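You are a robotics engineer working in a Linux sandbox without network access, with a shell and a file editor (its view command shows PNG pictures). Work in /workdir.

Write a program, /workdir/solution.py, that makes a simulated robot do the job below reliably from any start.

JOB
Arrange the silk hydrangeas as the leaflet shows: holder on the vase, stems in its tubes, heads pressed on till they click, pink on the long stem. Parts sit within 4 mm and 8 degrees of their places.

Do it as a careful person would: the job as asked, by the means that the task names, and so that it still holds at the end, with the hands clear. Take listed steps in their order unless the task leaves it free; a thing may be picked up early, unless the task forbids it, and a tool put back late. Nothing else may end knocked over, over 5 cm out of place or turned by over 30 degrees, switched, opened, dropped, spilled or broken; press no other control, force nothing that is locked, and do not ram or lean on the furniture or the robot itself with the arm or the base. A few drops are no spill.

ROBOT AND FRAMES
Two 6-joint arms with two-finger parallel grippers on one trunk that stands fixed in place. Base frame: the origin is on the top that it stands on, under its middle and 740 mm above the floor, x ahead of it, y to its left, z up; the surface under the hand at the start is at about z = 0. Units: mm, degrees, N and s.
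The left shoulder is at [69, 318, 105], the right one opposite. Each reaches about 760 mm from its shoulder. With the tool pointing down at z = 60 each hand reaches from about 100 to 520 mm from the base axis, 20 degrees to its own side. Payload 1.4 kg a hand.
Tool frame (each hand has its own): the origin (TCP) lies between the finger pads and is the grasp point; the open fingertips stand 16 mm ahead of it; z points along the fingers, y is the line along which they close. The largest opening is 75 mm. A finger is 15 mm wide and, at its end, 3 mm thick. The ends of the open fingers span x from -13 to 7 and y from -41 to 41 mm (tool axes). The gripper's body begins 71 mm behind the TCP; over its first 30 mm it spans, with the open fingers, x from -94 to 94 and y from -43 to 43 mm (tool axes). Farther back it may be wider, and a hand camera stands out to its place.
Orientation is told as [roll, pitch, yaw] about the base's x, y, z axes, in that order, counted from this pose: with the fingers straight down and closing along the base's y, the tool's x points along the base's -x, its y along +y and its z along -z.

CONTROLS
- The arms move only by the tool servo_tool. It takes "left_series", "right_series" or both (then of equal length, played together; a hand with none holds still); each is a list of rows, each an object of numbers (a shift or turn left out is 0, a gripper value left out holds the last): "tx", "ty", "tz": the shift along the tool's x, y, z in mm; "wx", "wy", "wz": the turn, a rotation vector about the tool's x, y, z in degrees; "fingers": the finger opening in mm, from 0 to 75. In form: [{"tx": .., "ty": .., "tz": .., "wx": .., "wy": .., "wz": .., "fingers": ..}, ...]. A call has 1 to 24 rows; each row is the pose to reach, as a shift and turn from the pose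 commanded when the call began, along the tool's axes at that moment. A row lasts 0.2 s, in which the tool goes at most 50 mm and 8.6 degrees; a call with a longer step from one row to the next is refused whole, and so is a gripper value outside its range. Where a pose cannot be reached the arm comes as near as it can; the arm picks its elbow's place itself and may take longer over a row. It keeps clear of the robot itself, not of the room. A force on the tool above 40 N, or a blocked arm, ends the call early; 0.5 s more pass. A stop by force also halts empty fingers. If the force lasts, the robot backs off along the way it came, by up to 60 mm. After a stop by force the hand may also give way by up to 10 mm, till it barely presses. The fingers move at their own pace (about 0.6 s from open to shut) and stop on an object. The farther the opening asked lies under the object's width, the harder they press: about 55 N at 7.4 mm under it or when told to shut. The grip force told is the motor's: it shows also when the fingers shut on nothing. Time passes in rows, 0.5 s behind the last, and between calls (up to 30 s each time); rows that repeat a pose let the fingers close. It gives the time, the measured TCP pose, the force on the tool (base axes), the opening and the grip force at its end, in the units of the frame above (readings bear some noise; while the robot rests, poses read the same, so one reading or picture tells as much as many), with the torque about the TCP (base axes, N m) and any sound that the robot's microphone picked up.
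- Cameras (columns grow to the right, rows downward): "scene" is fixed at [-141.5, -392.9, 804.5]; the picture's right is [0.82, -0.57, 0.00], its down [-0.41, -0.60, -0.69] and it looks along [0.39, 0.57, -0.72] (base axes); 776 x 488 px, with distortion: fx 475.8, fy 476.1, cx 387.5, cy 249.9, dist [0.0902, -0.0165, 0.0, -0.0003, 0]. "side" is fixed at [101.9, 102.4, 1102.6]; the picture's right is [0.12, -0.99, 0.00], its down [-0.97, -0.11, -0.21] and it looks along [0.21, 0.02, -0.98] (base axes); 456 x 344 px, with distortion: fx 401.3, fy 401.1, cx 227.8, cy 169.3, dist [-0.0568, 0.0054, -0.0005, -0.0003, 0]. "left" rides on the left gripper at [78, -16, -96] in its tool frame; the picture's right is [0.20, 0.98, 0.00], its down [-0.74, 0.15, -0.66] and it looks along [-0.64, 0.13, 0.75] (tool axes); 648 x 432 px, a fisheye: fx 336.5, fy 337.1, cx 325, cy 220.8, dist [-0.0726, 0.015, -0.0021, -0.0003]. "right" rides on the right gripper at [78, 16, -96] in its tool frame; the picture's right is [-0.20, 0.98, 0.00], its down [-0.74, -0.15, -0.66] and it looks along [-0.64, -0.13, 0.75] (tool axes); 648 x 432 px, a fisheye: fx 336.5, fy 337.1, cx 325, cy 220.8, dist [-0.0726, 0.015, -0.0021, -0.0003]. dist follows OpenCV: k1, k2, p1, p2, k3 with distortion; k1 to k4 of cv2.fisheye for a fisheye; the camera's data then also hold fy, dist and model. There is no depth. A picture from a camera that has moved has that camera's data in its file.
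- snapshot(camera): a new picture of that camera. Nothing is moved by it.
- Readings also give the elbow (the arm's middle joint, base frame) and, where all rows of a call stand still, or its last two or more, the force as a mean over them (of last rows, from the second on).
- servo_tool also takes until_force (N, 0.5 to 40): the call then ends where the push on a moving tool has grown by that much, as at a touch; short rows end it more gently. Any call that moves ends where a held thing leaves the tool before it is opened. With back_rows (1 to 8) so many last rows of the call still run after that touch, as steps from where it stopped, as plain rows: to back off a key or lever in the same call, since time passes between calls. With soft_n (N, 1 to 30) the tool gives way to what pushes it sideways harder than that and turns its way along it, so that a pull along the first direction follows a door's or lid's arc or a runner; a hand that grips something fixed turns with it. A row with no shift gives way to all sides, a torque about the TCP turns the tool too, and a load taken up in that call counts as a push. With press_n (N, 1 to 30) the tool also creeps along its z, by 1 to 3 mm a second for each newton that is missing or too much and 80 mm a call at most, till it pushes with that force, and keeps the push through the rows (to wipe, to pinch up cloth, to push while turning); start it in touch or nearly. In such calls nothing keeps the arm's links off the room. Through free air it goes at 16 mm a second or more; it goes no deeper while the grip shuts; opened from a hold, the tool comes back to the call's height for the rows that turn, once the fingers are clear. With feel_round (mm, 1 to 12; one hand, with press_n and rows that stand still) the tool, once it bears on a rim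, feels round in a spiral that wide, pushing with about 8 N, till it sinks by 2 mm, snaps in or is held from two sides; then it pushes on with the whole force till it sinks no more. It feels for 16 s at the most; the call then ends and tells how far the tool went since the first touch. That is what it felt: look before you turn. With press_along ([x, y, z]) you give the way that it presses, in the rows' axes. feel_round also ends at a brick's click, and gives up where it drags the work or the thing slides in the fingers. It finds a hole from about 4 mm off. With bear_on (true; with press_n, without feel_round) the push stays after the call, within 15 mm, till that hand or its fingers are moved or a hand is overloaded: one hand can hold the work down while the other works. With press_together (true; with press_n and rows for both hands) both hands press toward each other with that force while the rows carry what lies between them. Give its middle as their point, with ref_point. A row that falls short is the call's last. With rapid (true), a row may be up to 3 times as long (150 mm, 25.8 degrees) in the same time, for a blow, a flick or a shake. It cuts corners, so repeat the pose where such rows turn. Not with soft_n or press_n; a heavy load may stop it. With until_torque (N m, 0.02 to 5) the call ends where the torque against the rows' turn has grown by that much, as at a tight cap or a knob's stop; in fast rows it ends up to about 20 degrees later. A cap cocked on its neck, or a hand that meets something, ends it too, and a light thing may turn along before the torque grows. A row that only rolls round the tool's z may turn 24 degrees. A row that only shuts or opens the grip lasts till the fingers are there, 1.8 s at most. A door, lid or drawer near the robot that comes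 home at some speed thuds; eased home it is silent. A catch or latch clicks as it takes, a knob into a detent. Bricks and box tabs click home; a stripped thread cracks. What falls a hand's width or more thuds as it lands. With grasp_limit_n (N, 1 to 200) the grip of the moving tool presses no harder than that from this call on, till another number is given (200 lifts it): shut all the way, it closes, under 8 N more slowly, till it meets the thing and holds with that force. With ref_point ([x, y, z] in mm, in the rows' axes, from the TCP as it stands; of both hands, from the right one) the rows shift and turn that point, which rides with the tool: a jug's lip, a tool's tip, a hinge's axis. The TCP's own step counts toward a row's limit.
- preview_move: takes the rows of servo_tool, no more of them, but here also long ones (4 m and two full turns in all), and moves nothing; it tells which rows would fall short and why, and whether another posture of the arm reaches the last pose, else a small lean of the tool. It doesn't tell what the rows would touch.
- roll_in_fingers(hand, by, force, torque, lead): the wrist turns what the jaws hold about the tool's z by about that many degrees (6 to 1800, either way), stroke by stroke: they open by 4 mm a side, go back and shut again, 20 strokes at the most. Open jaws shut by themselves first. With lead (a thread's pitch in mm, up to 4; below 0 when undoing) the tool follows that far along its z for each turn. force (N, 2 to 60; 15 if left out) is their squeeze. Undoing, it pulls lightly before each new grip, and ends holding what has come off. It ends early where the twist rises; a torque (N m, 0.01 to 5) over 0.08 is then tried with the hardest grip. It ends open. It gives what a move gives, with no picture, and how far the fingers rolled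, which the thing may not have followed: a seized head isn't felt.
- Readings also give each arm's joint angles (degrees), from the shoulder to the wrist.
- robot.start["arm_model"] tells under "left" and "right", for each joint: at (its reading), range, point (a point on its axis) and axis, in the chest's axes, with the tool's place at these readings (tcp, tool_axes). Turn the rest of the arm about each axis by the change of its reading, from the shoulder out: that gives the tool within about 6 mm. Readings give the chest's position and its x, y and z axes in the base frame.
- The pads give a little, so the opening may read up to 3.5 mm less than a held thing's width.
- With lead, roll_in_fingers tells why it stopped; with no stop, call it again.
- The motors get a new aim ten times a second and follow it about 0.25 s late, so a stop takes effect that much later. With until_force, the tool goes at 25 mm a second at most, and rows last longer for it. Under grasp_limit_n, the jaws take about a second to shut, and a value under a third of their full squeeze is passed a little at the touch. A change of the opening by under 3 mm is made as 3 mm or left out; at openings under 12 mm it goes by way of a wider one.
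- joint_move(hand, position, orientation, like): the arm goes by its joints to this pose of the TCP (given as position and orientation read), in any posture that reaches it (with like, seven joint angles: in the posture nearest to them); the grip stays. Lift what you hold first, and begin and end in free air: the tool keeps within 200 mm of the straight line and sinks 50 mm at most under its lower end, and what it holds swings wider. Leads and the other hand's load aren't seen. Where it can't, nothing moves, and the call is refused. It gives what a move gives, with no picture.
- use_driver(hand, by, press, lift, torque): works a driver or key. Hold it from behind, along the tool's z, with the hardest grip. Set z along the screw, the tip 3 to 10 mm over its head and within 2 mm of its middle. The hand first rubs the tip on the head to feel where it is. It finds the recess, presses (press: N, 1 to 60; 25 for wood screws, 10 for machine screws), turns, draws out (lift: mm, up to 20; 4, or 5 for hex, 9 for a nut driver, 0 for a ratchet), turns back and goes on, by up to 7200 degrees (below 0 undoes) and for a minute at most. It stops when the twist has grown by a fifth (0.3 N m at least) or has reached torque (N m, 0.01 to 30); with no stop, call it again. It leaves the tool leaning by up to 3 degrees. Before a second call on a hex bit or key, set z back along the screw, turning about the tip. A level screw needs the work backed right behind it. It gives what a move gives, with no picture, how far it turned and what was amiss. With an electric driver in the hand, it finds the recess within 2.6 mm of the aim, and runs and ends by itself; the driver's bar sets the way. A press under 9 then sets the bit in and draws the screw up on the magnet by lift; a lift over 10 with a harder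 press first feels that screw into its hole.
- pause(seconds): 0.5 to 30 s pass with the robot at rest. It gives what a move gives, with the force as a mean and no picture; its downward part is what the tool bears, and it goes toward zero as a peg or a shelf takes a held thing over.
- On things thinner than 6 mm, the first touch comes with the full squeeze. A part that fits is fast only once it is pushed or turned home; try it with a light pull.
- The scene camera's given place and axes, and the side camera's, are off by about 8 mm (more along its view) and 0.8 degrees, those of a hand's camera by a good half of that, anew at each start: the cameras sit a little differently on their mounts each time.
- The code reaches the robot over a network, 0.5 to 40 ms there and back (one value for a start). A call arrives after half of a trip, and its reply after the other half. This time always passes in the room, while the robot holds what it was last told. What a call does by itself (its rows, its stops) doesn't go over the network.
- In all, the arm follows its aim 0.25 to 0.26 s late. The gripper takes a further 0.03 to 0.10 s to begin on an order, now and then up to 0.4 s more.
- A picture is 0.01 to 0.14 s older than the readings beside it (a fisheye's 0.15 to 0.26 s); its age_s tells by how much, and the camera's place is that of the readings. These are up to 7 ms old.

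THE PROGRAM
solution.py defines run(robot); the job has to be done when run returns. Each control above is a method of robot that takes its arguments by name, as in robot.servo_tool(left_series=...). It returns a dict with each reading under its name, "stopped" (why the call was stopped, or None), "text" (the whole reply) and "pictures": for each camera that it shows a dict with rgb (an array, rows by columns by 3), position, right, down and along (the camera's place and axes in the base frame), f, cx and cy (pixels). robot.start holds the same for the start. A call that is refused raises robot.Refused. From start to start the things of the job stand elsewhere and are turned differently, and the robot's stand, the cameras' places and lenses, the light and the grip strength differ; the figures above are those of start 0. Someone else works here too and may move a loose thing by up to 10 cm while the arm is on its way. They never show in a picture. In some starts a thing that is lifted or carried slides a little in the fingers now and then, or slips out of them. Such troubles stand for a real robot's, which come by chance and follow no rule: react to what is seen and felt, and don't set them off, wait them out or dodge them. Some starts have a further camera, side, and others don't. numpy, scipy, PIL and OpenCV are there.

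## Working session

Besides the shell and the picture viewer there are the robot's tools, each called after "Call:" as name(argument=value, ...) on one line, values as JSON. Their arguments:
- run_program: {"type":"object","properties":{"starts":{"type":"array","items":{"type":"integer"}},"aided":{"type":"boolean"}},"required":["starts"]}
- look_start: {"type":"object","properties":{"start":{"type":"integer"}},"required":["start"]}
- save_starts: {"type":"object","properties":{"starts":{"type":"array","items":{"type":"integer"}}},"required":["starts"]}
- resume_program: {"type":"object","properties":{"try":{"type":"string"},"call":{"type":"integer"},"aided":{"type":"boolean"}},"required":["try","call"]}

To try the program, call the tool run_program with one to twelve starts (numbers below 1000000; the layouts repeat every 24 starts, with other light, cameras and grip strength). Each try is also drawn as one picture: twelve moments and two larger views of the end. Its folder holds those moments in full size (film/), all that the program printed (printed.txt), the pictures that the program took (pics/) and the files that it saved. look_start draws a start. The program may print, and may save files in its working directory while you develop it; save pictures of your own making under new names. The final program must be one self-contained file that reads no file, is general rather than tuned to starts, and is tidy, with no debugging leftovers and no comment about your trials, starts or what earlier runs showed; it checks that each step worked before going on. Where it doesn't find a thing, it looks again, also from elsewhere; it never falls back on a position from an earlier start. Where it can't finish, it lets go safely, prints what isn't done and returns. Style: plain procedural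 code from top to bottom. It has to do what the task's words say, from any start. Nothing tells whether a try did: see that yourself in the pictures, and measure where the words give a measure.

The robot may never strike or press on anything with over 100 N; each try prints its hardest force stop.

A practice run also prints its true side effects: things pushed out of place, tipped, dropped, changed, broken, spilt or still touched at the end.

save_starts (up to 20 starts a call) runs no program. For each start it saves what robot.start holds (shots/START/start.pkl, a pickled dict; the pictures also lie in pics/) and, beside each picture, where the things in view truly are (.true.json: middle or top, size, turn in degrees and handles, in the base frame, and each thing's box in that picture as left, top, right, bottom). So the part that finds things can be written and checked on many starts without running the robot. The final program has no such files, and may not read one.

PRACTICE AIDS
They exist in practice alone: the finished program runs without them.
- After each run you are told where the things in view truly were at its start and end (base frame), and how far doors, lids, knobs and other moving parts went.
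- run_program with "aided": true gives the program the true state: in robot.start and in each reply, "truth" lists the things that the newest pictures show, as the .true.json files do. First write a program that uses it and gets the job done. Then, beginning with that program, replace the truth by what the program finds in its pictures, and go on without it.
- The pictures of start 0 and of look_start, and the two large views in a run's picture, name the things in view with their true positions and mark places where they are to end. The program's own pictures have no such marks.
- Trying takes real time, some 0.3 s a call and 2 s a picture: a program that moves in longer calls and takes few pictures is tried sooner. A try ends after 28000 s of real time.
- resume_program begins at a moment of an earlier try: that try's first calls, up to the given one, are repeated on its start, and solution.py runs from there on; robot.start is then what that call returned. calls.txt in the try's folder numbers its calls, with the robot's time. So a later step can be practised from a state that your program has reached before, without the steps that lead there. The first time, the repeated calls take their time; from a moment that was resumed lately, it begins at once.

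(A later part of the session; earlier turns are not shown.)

```bash
cd /workdir; mkdir -p tmp; python3 -c "
import pickle,numpy as np,json,glob,cv2
from PIL import Image
for s in range(24):
    d=pickle.load(open(f'shots/{s}/start.pkl','rb'))
    print('START',s,list(d['pictures']),d['left_position'],d['right_position'],d['left_orientation'],d['right_orientation'],d['pictures']['scene']['position'],d['pictures']['scene']['rgb'].shape,d['pictures']['scene']['f'],d['pictures']['left']['rgb'].shape,d['pictures']['left']['f'],d['pictures']['left']['model'])
    th={}
    for f in glob.glob(f'shots/{s}/pics/*.true.json'):
        for t in json.load(open(f))['things']: th[(t['name'],tuple(t['centre']))]=t
    for k in sorted(th): t=th[k];print('   ',t['name'],t['centre'],t['size'],t['yaw'],t['tilt'])
"
```

```text
START 0 ['scene', 'right', 'left', 'side'] [186.7, 629.0, 109.0] [397.5, -295.1, 122.1] [0.2, 0.6, 0.9] [0.5, 1.2, -0.3] [-141.5 -392.9  804.5] (488, 776, 3) 475.8 (432, 648, 3) 336.5 fisheye
    hydrangea head [281.0, -180.0, 56.0] [56.0, 54.0, 71.0] -74.0 0
    hydrangea head [361.0, -27.0, 56.0] [56.0, 54.0, 71.0] -74.0 0
    hydrangea head [396.0, -147.0, 56.0] [56.0, 54.0, 71.0] -74.0 0
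    long flower stem [356.0, 425.0, 38.0] [49.0, 59.0, 136.0] -86.0 50
    parts board [320.0, -101.0, 15.0] [240.0, 250.0, 29.0] -74.0 0
    parts board [335.0, 507.0, 17.0] [240.0, 250.0, 34.0] -74.0 0
    posy vase [410.0, 173.0, 40.0] [108.0, 108.0, 80.0] -176.0 0
    short flower stem [234.0, 376.0, 20.0] [49.0, 59.0, 99.0] -145.0 57
    short flower stem [238.0, 459.0, 25.0] [49.0, 59.0, 99.0] -97.0 51
    stem holder [199.0, -215.0, 31.0] [58.0, 58.0, 54.0] -128.0 11
START 1 ['scene', 'right', 'left', 'side'] [398.5, 294.2, 108.3] [397.3, -295.4, 122.3] [-0.5, 0.5, 0.3] [0.6, 1.3, -0.4] [-224.7  551.9  833.8] (488, 776, 3) 651.2 (432, 648, 3) 336.5 fisheye
    hydrangea head [282.0, -396.0, 56.0] [56.0, 54.0, 71.0] -100.0 0
    hydrangea head [401.0, -417.0, 56.0] [56.0, 54.0, 71.0] -100.0 0
    hydrangea head [423.0, -294.0, 56.0] [56.0, 54.0, 71.0] -100.0 0
    leaflet [626.0, -28.0, 133.0] [420.0, 193.0, 265.0] -92.0 0
    long flower stem [552.0, 337.0, 31.0] [49.0, 59.0, 136.0] 45.0 50
    parts board [345.0, 265.0, 17.0] [240.0, 250.0, 34.0] -90.0 0
    parts board [353.0, -343.0, 15.0] [240.0, 250.0, 29.0] -100.0 0
    posy vase [403.0, -61.0, 40.0] [108.0, 108.0, 80.0] 131.0 0
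    short flower stem [169.0, 211.0, 19.0] [49.0, 59.0, 99.0] 110.0 50
    short flower stem [280.0, 257.0, 27.0] [49.0, 59.0, 99.0] -171.0 50
    stem holder [253.0, -298.0, 35.0] [58.0, 58.0, 54.0] -168.0 0
START 2 ['scene', 'right', 'left', 'side'] [395.7, 294.1, 122.3] [399.2, -295.6, 126.2] [-0.6, 1.1, 0.2] [0.7, 1.3, 1.0] [629.5 700.7 851.3] (488, 776, 3) 470.1 (432, 648, 3) 336.5 fisheye
    hydrangea head [304.0, -191.0, 56.0] [56.0, 54.0, 71.0] -83.0 0
    hydrangea head [407.0, -52.0, 56.0] [56.0, 54.0, 71.0] -83.0 0
    hydrangea head [423.0, -176.0, 56.0] [56.0, 54.0, 71.0] -83.0 0
    leaflet [623.0, 199.0, 133.0] [420.0, 193.0, 265.0] -88.0 0
    long flower stem [404.0, 512.0, 38.0] [49.0, 59.0, 136.0] 132.0 50
    parts board [354.0, 416.0, 17.0] [240.0, 250.0, 34.0] -89.0 0
    parts board [355.0, -119.0, 15.0] [240.0, 250.0, 29.0] -83.0 0
    posy vase [331.0, 190.0, 40.0] [108.0, 108.0, 80.0] -24.0 0
    short flower stem [205.0, 359.0, 20.0] [49.0, 59.0, 99.0] 151.0 57
    short flower stem [272.0, 557.0, 21.0] [49.0, 59.0, 99.0] -97.0 47
    stem holder [254.0, -95.0, 35.0] [58.0, 58.0, 54.0] -123.0 0
START 3 ['scene', 'right', 'left', 'side'] [397.5, 294.8, 114.9] [397.7, -295.2, 122.3] [-0.7, 0.7, 0.2] [0.5, 1.1, -0.3] [-643.3 1066.3 1321.4] (488, 776, 3) 651.2 (432, 648, 3) 336.5 fisheye
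    hydrangea head [296.0, -242.0, 56.0] [56.0, 54.0, 71.0] -86.0 0
    hydrangea head [406.0, -109.0, 56.0] [56.0, 54.0, 71.0] -86.0 0
    hydrangea head [416.0, -233.0, 56.0] [56.0, 54.0, 71.0] -86.0 0
    leaflet [582.0, 192.0, 133.0] [420.0, 193.0, 265.0] -88.0 0
    long flower stem [278.0, 510.0, 38.0] [49.0, 59.0, 136.0] -152.0 50
    parts board [319.0, 425.0, 17.0] [240.0, 250.0, 34.0] -86.0 0
    parts board [351.0, -173.0, 15.0] [240.0, 250.0, 29.0] -86.0 0
    posy vase [303.0, 194.0, 40.0] [108.0, 108.0, 80.0] 111.0 0
    short flower stem [177.0, 307.0, 19.0] [49.0, 59.0, 99.0] -110.0 50
    short flower stem [213.0, 552.0, 20.0] [49.0, 59.0, 99.0] 79.0 57
    stem holder [205.0, -175.0, 31.0] [58.0, 58.0, 54.0] -127.0 12
START 4 ['scene', 'right', 'left', 'side'] [397.7, 293.8, 114.6] [397.8, -295.0, 122.0] [-0.7, 0.7, 0.1] [0.6, 1.2, -0.4] [-256.9  688.3 1081.8] (488, 776, 3) 651.2 (432, 648, 3) 336.5 fisheye
    hydrangea head [283.0, -378.0, 56.0] [56.0, 54.0, 71.0] -87.0 0
    hydrangea head [396.0, -247.0, 56.0] [56.0, 54.0, 71.0] -87.0 0
    hydrangea head [403.0, -372.0, 56.0] [56.0, 54.0, 71.0] -87.0 0
    leaflet [623.0, -37.0, 133.0] [420.0, 193.0, 265.0] -92.0 0
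    long flower stem [405.0, 257.0, 38.0] [49.0, 59.0, 136.0] -104.0 50
    parts board [326.0, 234.0, 17.0] [240.0, 250.0, 34.0] -62.0 0
    parts board [339.0, -310.0, 15.0] [240.0, 250.0, 29.0] -87.0 0
    posy vase [346.0, -70.0, 40.0] [108.0, 108.0, 80.0] 59.0 0
    short flower stem [158.0, 343.0, 19.0] [49.0, 59.0, 99.0] -141.0 50
    short flower stem [272.0, 172.0, 27.0] [49.0, 59.0, 99.0] 131.0 50
    stem holder [197.0, -418.0, 31.0] [58.0, 58.0, 54.0] -152.0 11
START 5 ['scene', 'right', 'left', 'side'] [397.8, 294.2, 108.8] [398.3, -294.7, 121.9] [-0.5, 0.7, 0.2] [0.6, 1.1, -0.2] [-279.4  572.8 1168.3] (488, 776, 3) 651.2 (432, 648, 3) 336.5 fisheye
    hydrangea head [272.0, -329.0, 56.0] [56.0, 54.0, 71.0] -94.0 0
    hydrangea head [392.0, -339.0, 56.0] [56.0, 54.0, 71.0] -94.0 0
    hydrangea head [402.0, -214.0, 56.0] [56.0, 54.0, 71.0] -94.0 0
    leaflet [621.0, 2.0, 133.0] [420.0, 193.0, 265.0] -88.0 0
    long flower stem [545.0, 321.0, 31.0] [49.0, 59.0, 136.0] 8.0 57
    parts board [337.0, -269.0, 15.0] [240.0, 250.0, 29.0] -94.0 0
    parts board [364.0, 250.0, 17.0] [240.0, 250.0, 34.0] -94.0 0
    posy vase [372.0, -55.0, 40.0] [108.0, 108.0, 80.0] -162.0 0
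    short flower stem [160.0, 348.0, 19.0] [49.0, 59.0, 99.0] 153.0 50
    short flower stem [221.0, 183.0, 20.0] [49.0, 59.0, 99.0] -142.0 57
    stem holder [205.0, -181.0, 32.0] [58.0, 58.0, 54.0] -44.0 16
START 6 ['scene', 'right', 'left', 'side'] [397.6, 294.5, 114.0] [398.4, -294.7, 121.8] [-0.7, 0.6, 0.3] [0.6, 1.0, -0.4] [400.4 703.7 755.8] (488, 776, 3) 499.7 (432, 648, 3) 336.5 fisheye
    hydrangea head [229.0, -280.0, 56.0] [56.0, 54.0, 71.0] -93.0 0
    hydrangea head [349.0, -286.0, 56.0] [56.0, 54.0, 71.0] -93.0 0
    hydrangea head [355.0, -162.0, 56.0] [56.0, 54.0, 71.0] -93.0 0
    leaflet [575.0, 131.0, 133.0] [420.0, 193.0, 265.0] -88.0 0
    long flower stem [429.0, 259.0, 31.0] [49.0, 59.0, 136.0] -78.0 57
    parts board [292.0, -218.0, 15.0] [240.0, 250.0, 29.0] -93.0 0
    parts board [306.0, 420.0, 17.0] [240.0, 250.0, 34.0] -89.0 0
    posy vase [313.0, 177.0, 40.0] [108.0, 108.0, 80.0] 149.0 0
    short flower stem [239.0, 403.0, 27.0] [49.0, 59.0, 99.0] -99.0 50
    short flower stem [287.0, 325.0, 27.0] [49.0, 59.0, 99.0] 17.0 50
    stem holder [179.0, -148.0, 35.0] [58.0, 58.0, 54.0] -171.0 0
START 7 ['scene', 'right', 'left', 'side'] [397.8, 293.9, 113.4] [398.1, -294.7, 121.9] [-0.7, 0.7, 0.2] [0.6, 1.2, -0.2] [-306.7  876.9 1164.3] (488, 776, 3) 621.0 (432, 648, 3) 336.5 fisheye
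    hydrangea head [346.0, -261.0, 56.0] [56.0, 54.0, 71.0] -101.0 0
    hydrangea head [463.0, -285.0, 56.0] [56.0, 54.0, 71.0] -101.0 0
    hydrangea head [488.0, -162.0, 56.0] [56.0, 54.0, 71.0] -101.0 0
    leaflet [606.0, 194.0, 133.0] [420.0, 193.0, 265.0] -92.0 0
    long flower stem [241.0, 636.0, 14.0] [49.0, 59.0, 136.0] -31.0 117
    parts board [353.0, 457.0, 17.0] [240.0, 250.0, 34.0] -92.0 0
    parts board [417.0, -209.0, 15.0] [240.0, 250.0, 29.0] -101.0 0
    posy vase [352.0, 211.0, 40.0] [108.0, 108.0, 80.0] 88.0 0
    short flower stem [217.0, 509.0, 21.0] [49.0, 59.0, 99.0] 19.0 47
    short flower stem [286.0, 420.0, 31.0] [49.0, 59.0, 99.0] 147.0 70
    stem holder [301.0, -94.0, 33.0] [58.0, 58.0, 54.0] -125.0 18
START 8 ['scene', 'right', 'left', 'side'] [397.2, 294.4, 114.4] [397.6, -295.4, 122.1] [-0.6, 0.8, 0.2] [0.6, 1.2, -0.3] [-499.3  998.9  911.6] (488, 776, 3) 651.2 (432, 648, 3) 336.5 fisheye
    hydrangea head [363.0, -246.0, 56.0] [56.0, 54.0, 71.0] -85.0 0
    hydrangea head [472.0, -112.0, 56.0] [56.0, 54.0, 71.0] -85.0 0
    hydrangea head [483.0, -237.0, 56.0] [56.0, 54.0, 71.0] -85.0 0
    leaflet [591.0, 190.0, 133.0] [420.0, 193.0, 265.0] -87.0 0
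    long flower stem [345.0, 302.0, 31.0] [49.0, 59.0, 136.0] -58.0 50
    parts board [319.0, 496.0, 17.0] [240.0, 250.0, 34.0] -101.0 0
    parts board [418.0, -177.0, 15.0] [240.0, 250.0, 29.0] -85.0 0
    posy vase [395.0, 185.0, 40.0] [108.0, 108.0, 80.0] -173.0 0
    short flower stem [188.0, 517.0, 25.0] [49.0, 59.0, 99.0] 173.0 89
    short flower stem [206.0, 621.0, 24.0] [49.0, 59.0, 99.0] 174.0 90
    stem holder [272.0, -217.0, 31.0] [58.0, 58.0, 54.0] 117.0 11
START 9 ['scene', 'right', 'left', 'side'] [398.0, 294.9, 115.1] [397.0, -295.0, 121.8] [-0.7, 0.7, 0.4] [0.7, 1.4, -0.5] [-379.   787.   698.3] (488, 776, 3) 651.2 (432, 648, 3) 336.5 fisheye
    hydrangea head [261.0, -153.0, 56.0] [56.0, 54.0, 71.0] -97.0 0
    hydrangea head [380.0, -167.0, 56.0] [56.0, 54.0, 71.0] -97.0 0
    hydrangea head [395.0, -43.0, 56.0] [56.0, 54.0, 71.0] -97.0 0
    leaflet [615.0, 163.0, 133.0] [420.0, 193.0, 265.0] -90.0 0
    long flower stem [417.0, 617.0, 21.0] [49.0, 59.0, 136.0] 86.0 89
    parts board [329.0, -95.0, 15.0] [240.0, 250.0, 29.0] -97.0 0
    parts board [343.0, 466.0, 17.0] [240.0, 250.0, 34.0] -102.0 0
    posy vase [370.0, 207.0, 40.0] [108.0, 108.0, 80.0] -108.0 0
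    short flower stem [223.0, 379.0, 24.0] [49.0, 59.0, 99.0] 62.0 43
    short flower stem [235.0, 622.0, 20.0] [49.0, 59.0, 99.0] 101.0 57
    stem holder [235.0, -39.0, 35.0] [58.0, 58.0, 54.0] 158.0 0
START 10 ['scene', 'right', 'left', 'side'] [399.2, 294.5, 121.5] [397.2, -295.3, 122.2] [-0.7, 0.2, 0.4] [0.5, 1.3, -0.3] [-246.8  884.4 1161.4] (488, 776, 3) 651.2 (432, 648, 3) 336.5 fisheye
    hydrangea head [306.0, -235.0, 56.0] [56.0, 54.0, 71.0] -89.0 0
    hydrangea head [423.0, -108.0, 56.0] [56.0, 54.0, 71.0] -89.0 0
    hydrangea head [426.0, -233.0, 56.0] [56.0, 54.0, 71.0] -89.0 0
    leaflet [629.0, 178.0, 133.0] [420.0, 193.0, 265.0] -92.0 0
    long flower stem [575.0, 481.0, 31.0] [49.0, 59.0, 136.0] -40.0 50
    parts board [319.0, 499.0, 17.0] [240.0, 250.0, 34.0] -88.0 0
    parts board [365.0, -169.0, 15.0] [240.0, 250.0, 29.0] -89.0 0
    posy vase [383.0, 196.0, 40.0] [108.0, 108.0, 80.0] -70.0 0
    short flower stem [257.0, 318.0, 19.0] [49.0, 59.0, 99.0] -5.0 50
    short flower stem [262.0, 475.0, 27.0] [49.0, 59.0, 99.0] -67.0 50
    stem holder [246.0, -65.0, 35.0] [58.0, 58.0, 54.0] -45.0 0
START 11 ['scene', 'right', 'left', 'side'] [397.6, 294.7, 114.3] [397.8, -295.4, 122.0] [-0.6, 0.7, 0.3] [0.6, 1.2, 0.2] [129.8 954.9 639. ] (488, 776, 3) 538.7 (432, 648, 3) 336.5 fisheye
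    hydrangea head [281.0, -130.0, 56.0] [56.0, 54.0, 71.0] -99.0 0
    hydrangea head [400.0, -149.0, 56.0] [56.0, 54.0, 71.0] -99.0 0
    hydrangea head [419.0, -25.0, 56.0] [56.0, 54.0, 71.0] -99.0 0
    leaflet [622.0, 171.0, 133.0] [420.0, 193.0, 265.0] -87.0 0
    long flower stem [354.0, 567.0, 38.0] [49.0, 59.0, 136.0] -165.0 50
    parts board [331.0, 491.0, 17.0] [240.0, 250.0, 34.0] -81.0 0
    parts board [350.0, -75.0, 15.0] [240.0, 250.0, 29.0] -99.0 0
    posy vase [390.0, 172.0, 40.0] [108.0, 108.0, 80.0] 63.0 0
    short flower stem [239.0, 536.0, 33.0] [49.0, 59.0, 99.0] -37.0 45
    short flower stem [298.0, 306.0, 21.0] [49.0, 59.0, 99.0] -43.0 89
    stem holder [209.0, -6.0, 31.0] [58.0, 58.0, 54.0] -153.0 11
START 12 ['scene', 'right', 'left', 'side'] [397.4, 294.1, 110.2] [398.3, -294.7, 121.6] [-0.6, 0.7, 0.2] [0.6, 1.2, -0.3] [597.7 981.  991.8] (488, 776, 3) 651.2 (432, 648, 3) 336.5 fisheye
    hydrangea head [302.0, -204.0, 56.0] [56.0, 54.0, 71.0] -87.0 0
    hydrangea head [416.0, -74.0, 56.0] [56.0, 54.0, 71.0] -87.0 0
    hydrangea head [422.0, -199.0, 56.0] [56.0, 54.0, 71.0] -87.0 0
    leaflet [632.0, 192.0, 133.0] [420.0, 193.0, 265.0] -91.0 0
    long flower stem [360.0, 353.0, 38.0] [49.0, 59.0, 136.0] -151.0 50
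    parts board [323.0, 442.0, 17.0] [240.0, 250.0, 34.0] -89.0 0
    parts board [359.0, -136.0, 15.0] [240.0, 250.0, 29.0] -87.0 0
    posy vase [351.0, 186.0, 40.0] [108.0, 108.0, 80.0] -24.0 0
    short flower stem [170.0, 374.0, 20.0] [49.0, 59.0, 99.0] 156.0 57
    short flower stem [245.0, 471.0, 27.0] [49.0, 59.0, 99.0] 167.0 50
    stem holder [189.0, -191.0, 27.0] [58.0, 58.0, 54.0] -8.0 0
START 13 ['scene', 'right', 'left', 'side'] [397.6, 294.5, 114.8] [239.6, -493.6, 122.0] [-0.6, 0.7, 0.1] [-0.1, 0.9, -0.7] [ 645.  -850.4  665.1] (488, 776, 3) 543.4 (432, 648, 3) 336.5 fisheye
    hydrangea head [285.0, -509.0, 56.0] [56.0, 54.0, 71.0] -90.0 0
    hydrangea head [405.0, -510.0, 56.0] [56.0, 54.0, 71.0] -90.0 0
    hydrangea head [405.0, -385.0, 56.0] [56.0, 54.0, 71.0] -90.0 0
    leaflet [612.0, -103.0, 133.0] [420.0, 193.0, 265.0] -92.0 0
    long flower stem [491.0, 230.0, 34.0] [49.0, 59.0, 136.0] 108.0 47
    parts board [332.0, 208.0, 17.0] [240.0, 250.0, 34.0] -99.0 0
    parts board [345.0, -445.0, 15.0] [240.0, 250.0, 29.0] -90.0 0
    posy vase [376.0, -93.0, 40.0] [108.0, 108.0, 80.0] -36.0 0
    short flower stem [193.0, 198.0, 20.0] [49.0, 59.0, 99.0] 155.0 57
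    short flower stem [236.0, 234.0, 29.0] [49.0, 59.0, 99.0] -169.0 89
    stem holder [262.0, -414.0, 35.0] [58.0, 58.0, 54.0] 149.0 0
START 14 ['scene', 'right', 'left', 'side'] [397.7, 294.6, 113.5] [397.6, -294.7, 121.6] [-0.7, 0.7, 0.3] [0.7, 1.2, -0.2] [ -69.2 -428.2  844.6] (488, 776, 3) 615.2 (432, 648, 3) 336.5 fisheye
    hydrangea head [298.0, -158.0, 56.0] [56.0, 54.0, 71.0] -88.0 0
    hydrangea head [413.0, -29.0, 56.0] [56.0, 54.0, 71.0] -88.0 0
    hydrangea head [418.0, -154.0, 56.0] [56.0, 54.0, 71.0] -88.0 0
    leaflet [625.0, 179.0, 133.0] [420.0, 193.0, 265.0] -90.0 0
    long flower stem [383.0, 370.0, 38.0] [49.0, 59.0, 136.0] 167.0 50
    parts board [355.0, 423.0, 17.0] [240.0, 250.0, 34.0] -87.0 0
    parts board [356.0, -91.0, 15.0] [240.0, 250.0, 29.0] -88.0 0
    posy vase [349.0, 178.0, 40.0] [108.0, 108.0, 80.0] 166.0 0
    short flower stem [199.0, 307.0, 19.0] [49.0, 59.0, 99.0] -81.0 50
    short flower stem [271.0, 432.0, 27.0] [49.0, 59.0, 99.0] -83.0 50
    stem holder [211.0, -138.0, 31.0] [58.0, 58.0, 54.0] -163.0 12
START 15 ['scene', 'right', 'left', 'side'] [398.0, 294.5, 114.2] [398.3, -295.3, 122.1] [-0.5, 0.7, 0.4] [0.5, 1.1, -0.4] [-187.7 -598.9 1211.2] (488, 776, 3) 651.2 (432, 648, 3) 336.5 fisheye
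    hydrangea head [299.0, -435.0, 56.0] [56.0, 54.0, 71.0] -87.0 0
    hydrangea head [412.0, -303.0, 56.0] [56.0, 54.0, 71.0] -87.0 0
    hydrangea head [419.0, -428.0, 56.0] [56.0, 54.0, 71.0] -87.0 0
    leaflet [619.0, -27.0, 133.0] [420.0, 193.0, 265.0] -92.0 0
    long flower stem [447.0, 97.0, 14.0] [49.0, 59.0, 136.0] 93.0 117
    parts board [327.0, 279.0, 17.0] [240.0, 250.0, 34.0] -86.0 0
    parts board [355.0, -367.0, 15.0] [240.0, 250.0, 29.0] -87.0 0
    posy vase [376.0, -86.0, 40.0] [108.0, 108.0, 80.0] 98.0 0
    short flower stem [292.0, 161.0, 24.0] [49.0, 59.0, 99.0] 125.0 43
    short flower stem [327.0, 371.0, 24.0] [49.0, 59.0, 99.0] -57.0 43
    stem holder [194.0, -314.0, 27.0] [58.0, 58.0, 54.0] -137.0 0
START 16 ['scene', 'right', 'left', 'side'] [397.2, 294.6, 113.7] [398.3, -294.7, 121.8] [-0.7, 0.8, 0.4] [0.7, 1.1, -0.4] [-342.4 1143.5 1257.7] (488, 776, 3) 651.2 (432, 648, 3) 336.5 fisheye
    hydrangea head [284.0, -217.0, 56.0] [56.0, 54.0, 71.0] -81.0 0
    hydrangea head [382.0, -74.0, 56.0] [56.0, 54.0, 71.0] -81.0 0
    hydrangea head [402.0, -197.0, 56.0] [56.0, 54.0, 71.0] -81.0 0
    leaflet [619.0, 211.0, 133.0] [420.0, 193.0, 265.0] -92.0 0
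    long flower stem [506.0, 325.0, 31.0] [49.0, 59.0, 136.0] -22.0 50
    parts board [332.0, -143.0, 15.0] [240.0, 250.0, 29.0] -81.0 0
    parts board [356.0, 485.0, 17.0] [240.0, 250.0, 34.0] -94.0 0
    posy vase [331.0, 212.0, 40.0] [108.0, 108.0, 80.0] 146.0 0
    short flower stem [213.0, 458.0, 21.0] [49.0, 59.0, 99.0] -26.0 46
    short flower stem [317.0, 330.0, 19.0] [49.0, 59.0, 99.0] -41.0 50
    stem holder [268.0, -35.0, 35.0] [58.0, 58.0, 54.0] -168.0 0
START 17 ['scene', 'right', 'left', 'side'] [397.8, 294.3, 114.6] [397.6, -295.2, 122.0] [-0.7, 0.6, 0.2] [0.7, 1.3, -0.4] [-246.5 -351.9  795.7] (488, 776, 3) 593.8 (432, 648, 3) 336.5 fisheye
    hydrangea head [269.0, -171.0, 56.0] [56.0, 54.0, 71.0] -83.0 0
    hydrangea head [374.0, -33.0, 56.0] [56.0, 54.0, 71.0] -83.0 0
    hydrangea head [388.0, -157.0, 56.0] [56.0, 54.0, 71.0] -83.0 0
    leaflet [629.0, 175.0, 133.0] [420.0, 193.0, 265.0] -90.0 0
    long flower stem [430.0, 485.0, 38.0] [49.0, 59.0, 136.0] -73.0 50
    parts board [321.0, -99.0, 15.0] [240.0, 250.0, 29.0] -83.0 0
    parts board [356.0, 465.0, 17.0] [240.0, 250.0, 34.0] -87.0 0
    posy vase [367.0, 179.0, 40.0] [108.0, 108.0, 80.0] 24.0 0
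    short flower stem [151.0, 538.0, 19.0] [49.0, 59.0, 99.0] -157.0 50
    short flower stem [159.0, 331.0, 19.0] [49.0, 59.0, 99.0] 159.0 50
    stem holder [230.0, -91.0, 35.0] [58.0, 58.0, 54.0] -71.0 0
START 18 ['scene', 'right', 'left', 'side'] [398.8, 294.7, 119.9] [258.3, -476.3, 122.2] [-0.6, 0.2, 0.3] [0.0, 0.8, -0.9] [-369.3 -803.9 1047.9] (488, 776, 3) 651.2 (432, 648, 3) 336.5 fisheye
    hydrangea head [234.0, -406.0, 56.0] [56.0, 54.0, 71.0] -85.0 0
    hydrangea head [344.0, -272.0, 56.0] [56.0, 54.0, 71.0] -85.0 0
    hydrangea head [353.0, -397.0, 56.0] [56.0, 54.0, 71.0] -85.0 0
    leaflet [547.0, -76.0, 133.0] [420.0, 193.0, 265.0] -93.0 0
    long flower stem [519.0, 162.0, 31.0] [49.0, 59.0, 136.0] -43.0 50
    parts board [288.0, -337.0, 15.0] [240.0, 250.0, 29.0] -85.0 0
    parts board [295.0, 215.0, 17.0] [240.0, 250.0, 34.0] -90.0 0
    posy vase [327.0, -50.0, 40.0] [108.0, 108.0, 80.0] -171.0 0
    short flower stem [123.0, 150.0, 19.0] [49.0, 59.0, 99.0] 109.0 50
    short flower stem [282.0, 221.0, 29.0] [49.0, 59.0, 99.0] -100.0 89
    stem holder [149.0, -411.0, 32.0] [58.0, 58.0, 54.0] -97.0 13
START 19 ['scene', 'right', 'left', 'side'] [397.6, 294.5, 115.1] [397.6, -295.4, 122.8] [-0.6, 0.6, 0.3] [0.7, 1.2, 0.6] [-180.4  704.4 1213.1] (488, 776, 3) 651.2 (432, 648, 3) 336.5 fisheye
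    hydrangea head [298.0, -426.0, 56.0] [56.0, 54.0, 71.0] -83.0 0
    hydrangea head [401.0, -288.0, 56.0] [56.0, 54.0, 71.0] -83.0 0
    hydrangea head [417.0, -412.0, 56.0] [56.0, 54.0, 71.0] -83.0 0
    leaflet [609.0, 4.0, 133.0] [420.0, 193.0, 265.0] -90.0 0
    long flower stem [396.0, 415.0, 38.0] [49.0, 59.0, 136.0] 116.0 50
    parts board [320.0, 307.0, 17.0] [240.0, 250.0, 34.0] -86.0 0
    parts board [349.0, -354.0, 15.0] [240.0, 250.0, 29.0] -83.0 0
    posy vase [340.0, -54.0, 40.0] [108.0, 108.0, 80.0] -101.0 0
    short flower stem [243.0, 155.0, 21.0] [49.0, 59.0, 99.0] 44.0 47
    short flower stem [325.0, 238.0, 29.0] [49.0, 59.0, 99.0] 135.0 89
    stem holder [298.0, -260.0, 35.0] [58.0, 58.0, 54.0] 122.0 0
START 20 ['scene', 'right', 'left', 'side'] [397.5, 295.2, 114.8] [398.1, -295.0, 121.9] [-0.5, 0.7, 0.4] [0.7, 1.1, -0.4] [-147.7  678.6  820.9] (488, 776, 3) 485.5 (432, 648, 3) 336.5 fisheye
    hydrangea head [287.0, -203.0, 56.0] [56.0, 54.0, 71.0] -91.0 0
    hydrangea head [407.0, -205.0, 56.0] [56.0, 54.0, 71.0] -91.0 0
    hydrangea head [408.0, -80.0, 56.0] [56.0, 54.0, 71.0] -91.0 0
    leaflet [629.0, 202.0, 133.0] [420.0, 193.0, 265.0] -90.0 0
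    long flower stem [399.0, 483.0, 38.0] [49.0, 59.0, 136.0] 95.0 50
    parts board [348.0, -139.0, 15.0] [240.0, 250.0, 29.0] -91.0 0
    parts board [369.0, 461.0, 17.0] [240.0, 250.0, 34.0] -88.0 0
    posy vase [371.0, 172.0, 40.0] [108.0, 108.0, 80.0] 30.0 0
    short flower stem [190.0, 557.0, 19.0] [49.0, 59.0, 99.0] 103.0 50
    short flower stem [290.0, 299.0, 20.0] [49.0, 59.0, 99.0] -89.0 57
    stem holder [194.0, -136.0, 27.0] [58.0, 58.0, 54.0] 174.0 0
START 21 ['scene', 'right', 'left', 'side'] [397.2, 294.4, 114.1] [398.3, -296.0, 121.6] [-0.7, 0.7, 0.3] [0.6, 1.1, 0.9] [-219.2 -494.3  681.9] (488, 776, 3) 601.9 (432, 648, 3) 336.5 fisheye
    hydrangea head [291.0, -354.0, 56.0] [56.0, 54.0, 71.0] -91.0 0
    hydrangea head [411.0, -357.0, 56.0] [56.0, 54.0, 71.0] -91.0 0
    hydrangea head [413.0, -232.0, 56.0] [56.0, 54.0, 71.0] -91.0 0
    leaflet [635.0, -51.0, 133.0] [420.0, 193.0, 265.0] -91.0 0
    long flower stem [530.0, 112.0, 31.0] [49.0, 59.0, 136.0] 11.0 50
    parts board [352.0, -290.0, 15.0] [240.0, 250.0, 29.0] -91.0 0
    parts board [358.0, 270.0, 17.0] [240.0, 250.0, 34.0] -91.0 0
    posy vase [365.0, -76.0, 40.0] [108.0, 108.0, 80.0] -35.0 0
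    short flower stem [172.0, 389.0, 19.0] [49.0, 59.0, 99.0] 127.0 50
    short flower stem [268.0, 240.0, 27.0] [49.0, 59.0, 99.0] 95.0 50
    stem holder [190.0, -200.0, 27.0] [58.0, 58.0, 54.0] 6.0 0
START 22 ['scene', 'right', 'left', 'side'] [397.2, 294.4, 120.1] [398.1, -294.7, 122.5] [-0.6, 0.6, 0.2] [0.6, 1.1, -0.4] [-154.3  859.6 1218. ] (488, 776, 3) 651.2 (432, 648, 3) 336.5 fisheye
    hydrangea head [283.0, -225.0, 56.0] [56.0, 54.0, 71.0] -88.0 0
    hydrangea head [399.0, -96.0, 56.0] [56.0, 54.0, 71.0] -88.0 0
    hydrangea head [403.0, -221.0, 56.0] [56.0, 54.0, 71.0] -88.0 0
    leaflet [628.0, 161.0, 133.0] [420.0, 193.0, 265.0] -88.0 0
    long flower stem [428.0, 253.0, 14.0] [49.0, 59.0, 136.0] 111.0 117
    parts board [334.0, 447.0, 17.0] [240.0, 250.0, 34.0] -109.0 0
    parts board [341.0, -158.0, 15.0] [240.0, 250.0, 29.0] -88.0 0
    posy vase [380.0, 207.0, 40.0] [108.0, 108.0, 80.0] 2.0 0
    short flower stem [213.0, 409.0, 26.0] [49.0, 59.0, 99.0] -100.0 50
    short flower stem [238.0, 598.0, 20.0] [49.0, 59.0, 99.0] 92.0 57
    stem holder [264.0, -87.0, 35.0] [58.0, 58.0, 54.0] 171.0 0
START 23 ['scene', 'right', 'left', 'side'] [396.6, 293.7, 114.4] [397.8, -294.2, 122.1] [-0.7, 0.8, 0.3] [0.7, 1.3, -0.2] [ -386.2 -1322.8  1165.1] (488, 776, 3) 651.2 (432, 648, 3) 336.5 fisheye
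    hydrangea head [271.0, -468.0, 56.0] [56.0, 54.0, 71.0] -93.0 0
    hydrangea head [391.0, -474.0, 56.0] [56.0, 54.0, 71.0] -93.0 0
    hydrangea head [397.0, -350.0, 56.0] [56.0, 54.0, 71.0] -93.0 0
    leaflet [595.0, -154.0, 133.0] [420.0, 193.0, 265.0] -89.0 0
    long flower stem [469.0, 227.0, 38.0] [49.0, 59.0, 136.0] -7.0 50
    parts board [334.0, -406.0, 15.0] [240.0, 250.0, 29.0] -93.0 0
    parts board [352.0, 190.0, 17.0] [240.0, 250.0, 34.0] -90.0 0
    posy vase [374.0, -122.0, 40.0] [108.0, 108.0, 80.0] 103.0 0
    short flower stem [181.0, 108.0, 19.0] [49.0, 59.0, 99.0] -80.0 50
    short flower stem [287.0, 207.0, 27.0] [49.0, 59.0, 99.0] 128.0 50
    stem holder [252.0, -335.0, 35.0] [58.0, 58.0, 54.0] 82.0 0
```

```bash
cd /workdir; cat > tools.py <<'E'
import pickle,numpy as np,json,glob,cv2
def mosaic(ims,cols,path,scale=1):
    ims=[cv2.resize(i,None,fx=scale,fy=scale,interpolation=cv2.INTER_CUBIC if scale>1 else cv2.INTER_AREA) if scale!=1 else i for i in ims]
    h=max(i.shape[0] for i in ims);w=max(i.shape[1] for i in ims)
    rows=(len(ims)+cols-1)//cols
    out=np.zeros((rows*h,cols*w,3),np.uint8)
    for k,i in enumerate(ims):
        r,c=divmod(k,cols); out[r*h:r*h+i.shape[0],c*w:c*w+i.shape[1]]=i
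    cv2.imwrite(path,out[...,::-1])
def start(s): return pickle.load(open(f'shots/{s}/start.pkl','rb'))
def truth(s):
    th={}
    for f in glob.glob(f'shots/{s}/pics/*.true.json'):
        for t in json.load(open(f))['things']: th[(t['name'],tuple(t['centre']))]=t
    return [th[k] for k in sorted(th)]
def rd(p): return cv2.imread(p)[...,::-1].copy()
E
python3 -c "
from tools import *
mosaic([start(s)['pictures']['scene']['rgb'] for s in [1,2,9,11]],2,'tmp/a.png')
mosaic([start(s)['pictures']['side']['rgb'] for s in range(1,13)],4,'tmp/b.png')
"
```

```text
(no output)
```

View /workdir/tmp/a.png

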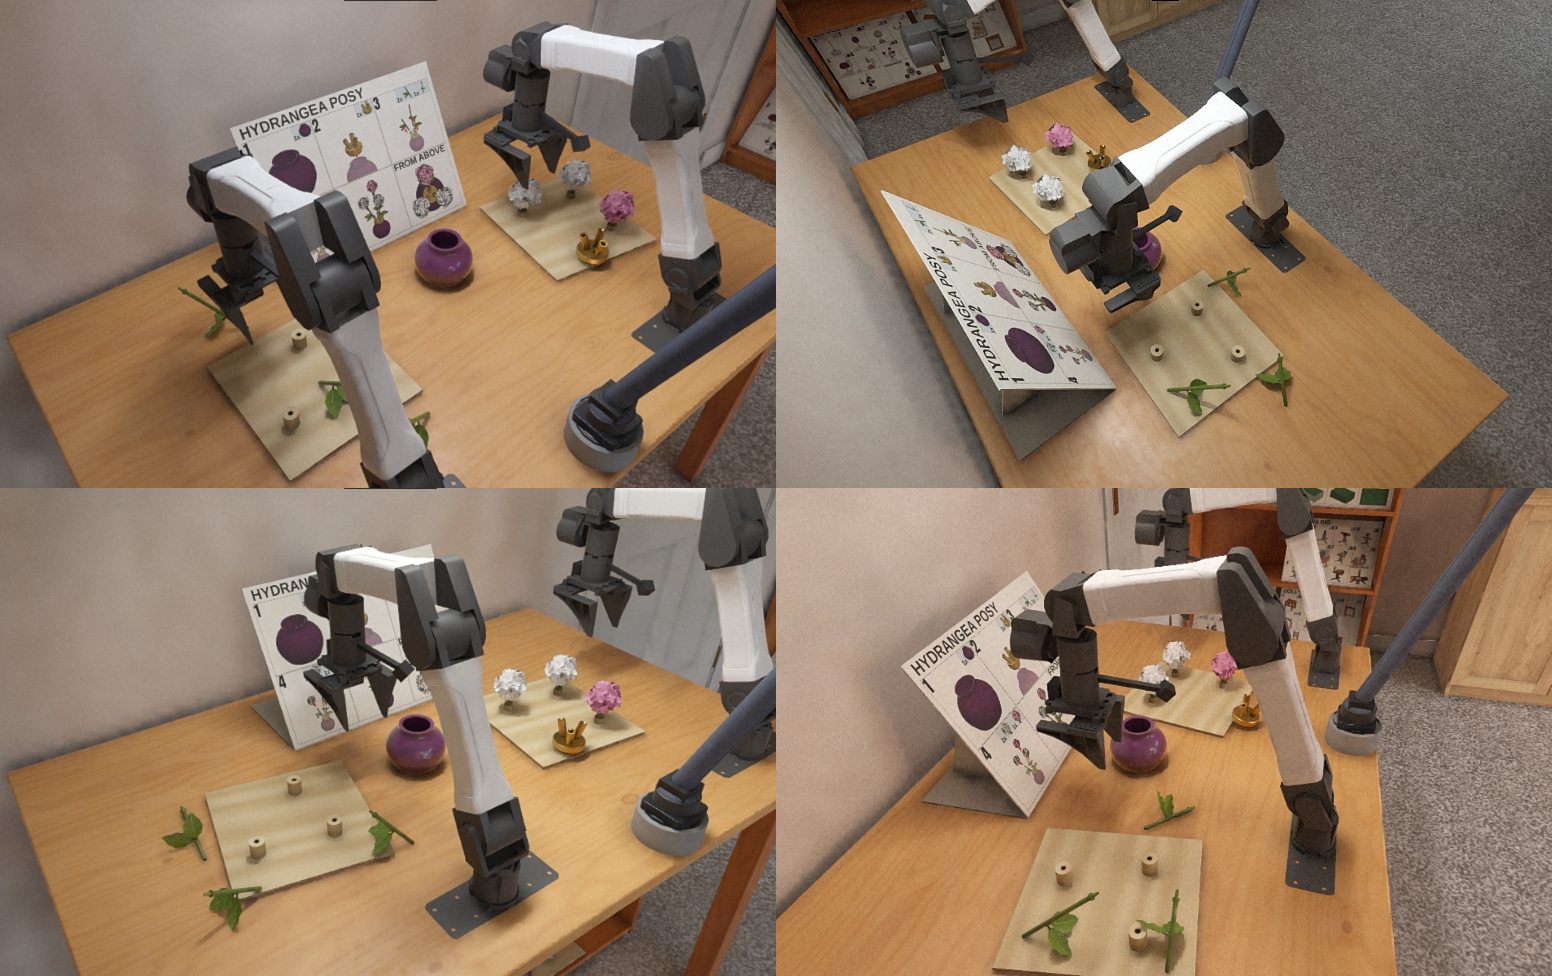

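View /workdir/tmp/b.png

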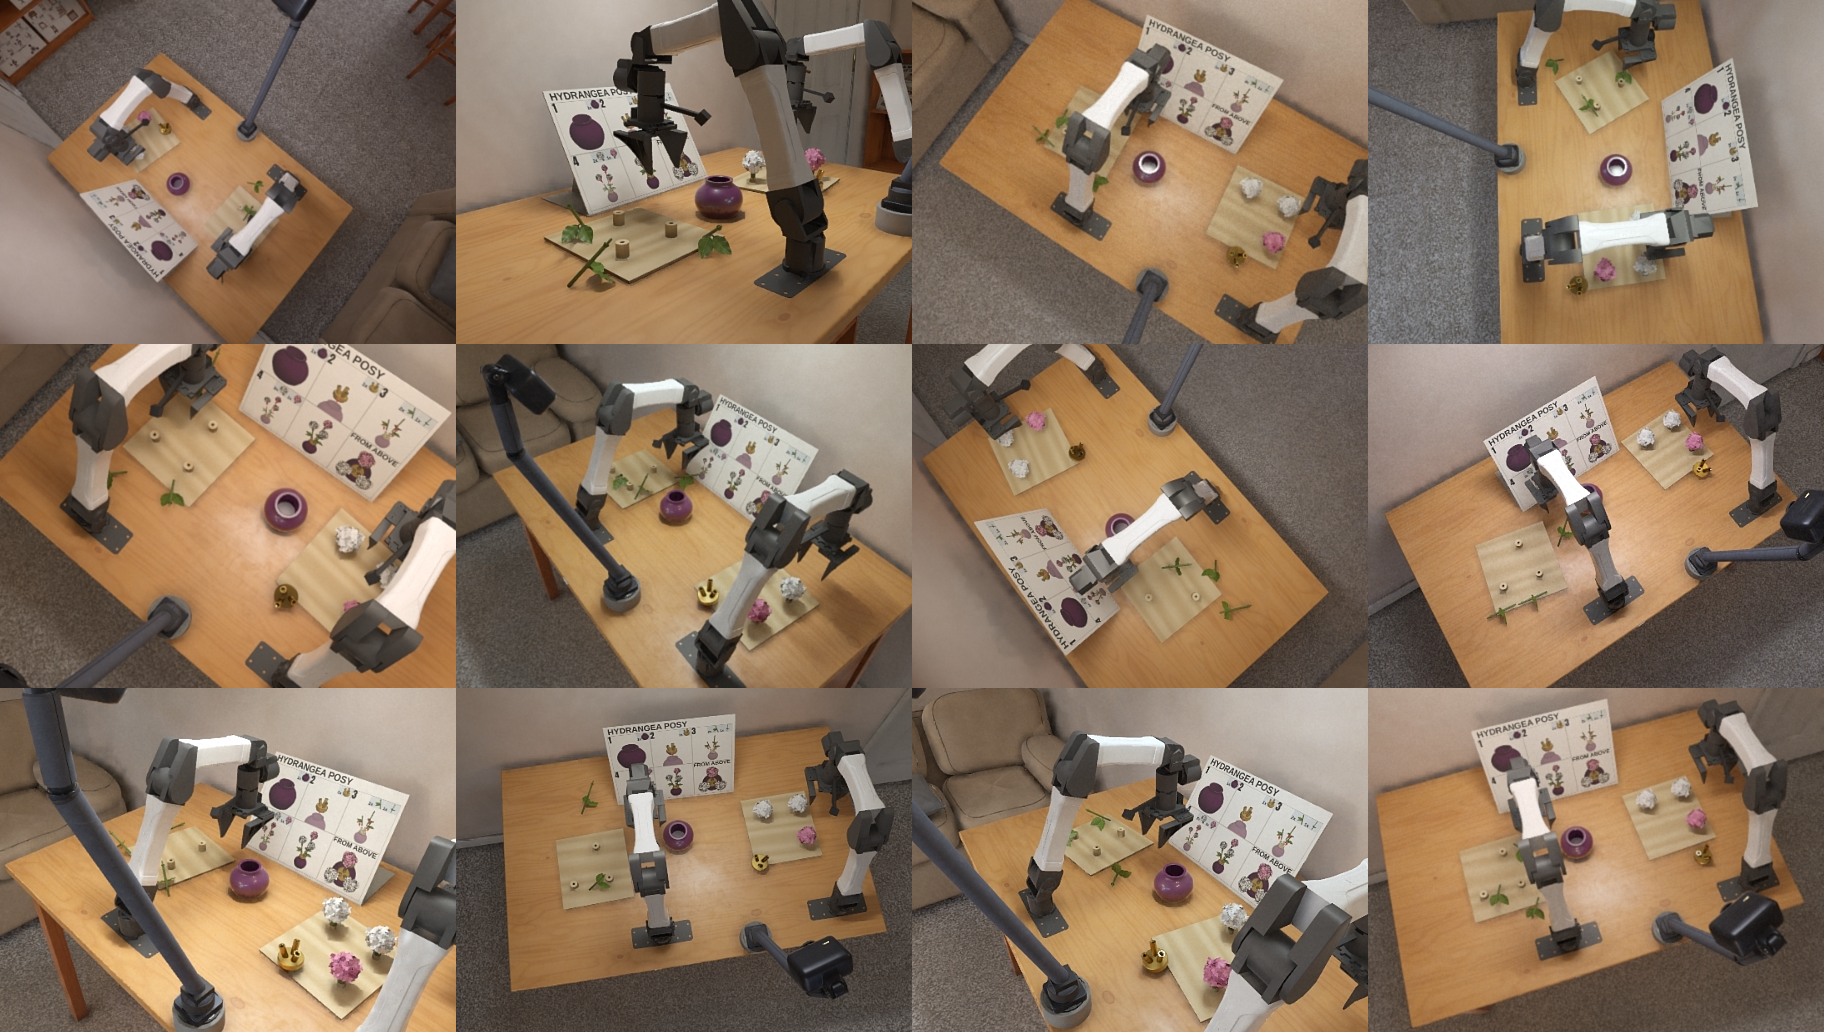

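Call:
look_start(start=9)

```text
t: 0.0
left_position: [398.0, 294.9, 115.1]
left_orientation: [-0.7, 0.7, 0.4]
left_force: [0.2, 0.2, -0.4]
left_ft_torque: [0.02, -0.01, 0.03]
left_gripper_width: 75.1
left_grasp_force: 0.1
left_joint angles: [0.5, 25.3, 0.0, 76.0, 79.4, 89.3, 0.8]
left_elbow: [192.9, 299.0, 344.0]
right_position: [397.0, -295.0, 121.8]
right_orientation: [0.7, 1.4, -0.5]
right_force: [-0.6, 0.4, -0.2]
right_ft_torque: [0.0, 0.0, -0.01]
right_gripper_width: 75.1
right_grasp_force: 0.1
right_joint angles: [0.4, 25.9, 0.0, 73.7, 81.8, 89.3, 0.9]
right_elbow: [194.8, -299.1, 343.0]
chest position: [-0.1, -0.0, 104.7]
chest axes: [[1.0, 0.0, 0.0], [0.0, 1.0, 0.0], [0.0, 0.0, 1.0]]
pictures: runs/003_start9/pics/000_scene.png, runs/003_start9/pics/000_right.png, runs/003_start9/pics/000_left.png, runs/003_start9/pics/000_side.png
```

```bash
cd /workdir; python3 -c "
from tools import *
a=start(1)['pictures']['scene']['rgb'][50:300,220:490]
b=start(5)['pictures']['side']['rgb'][0:170,230:456]
c=start(1)['pictures']['scene']['rgb'][140:300,400:670]
d=start(11)['pictures']['scene']['rgb'][290:488,220:490]
mosaic([a,b,c,d],2,'tmp/a.png',3.5)
"
```

```text
(no output)
```

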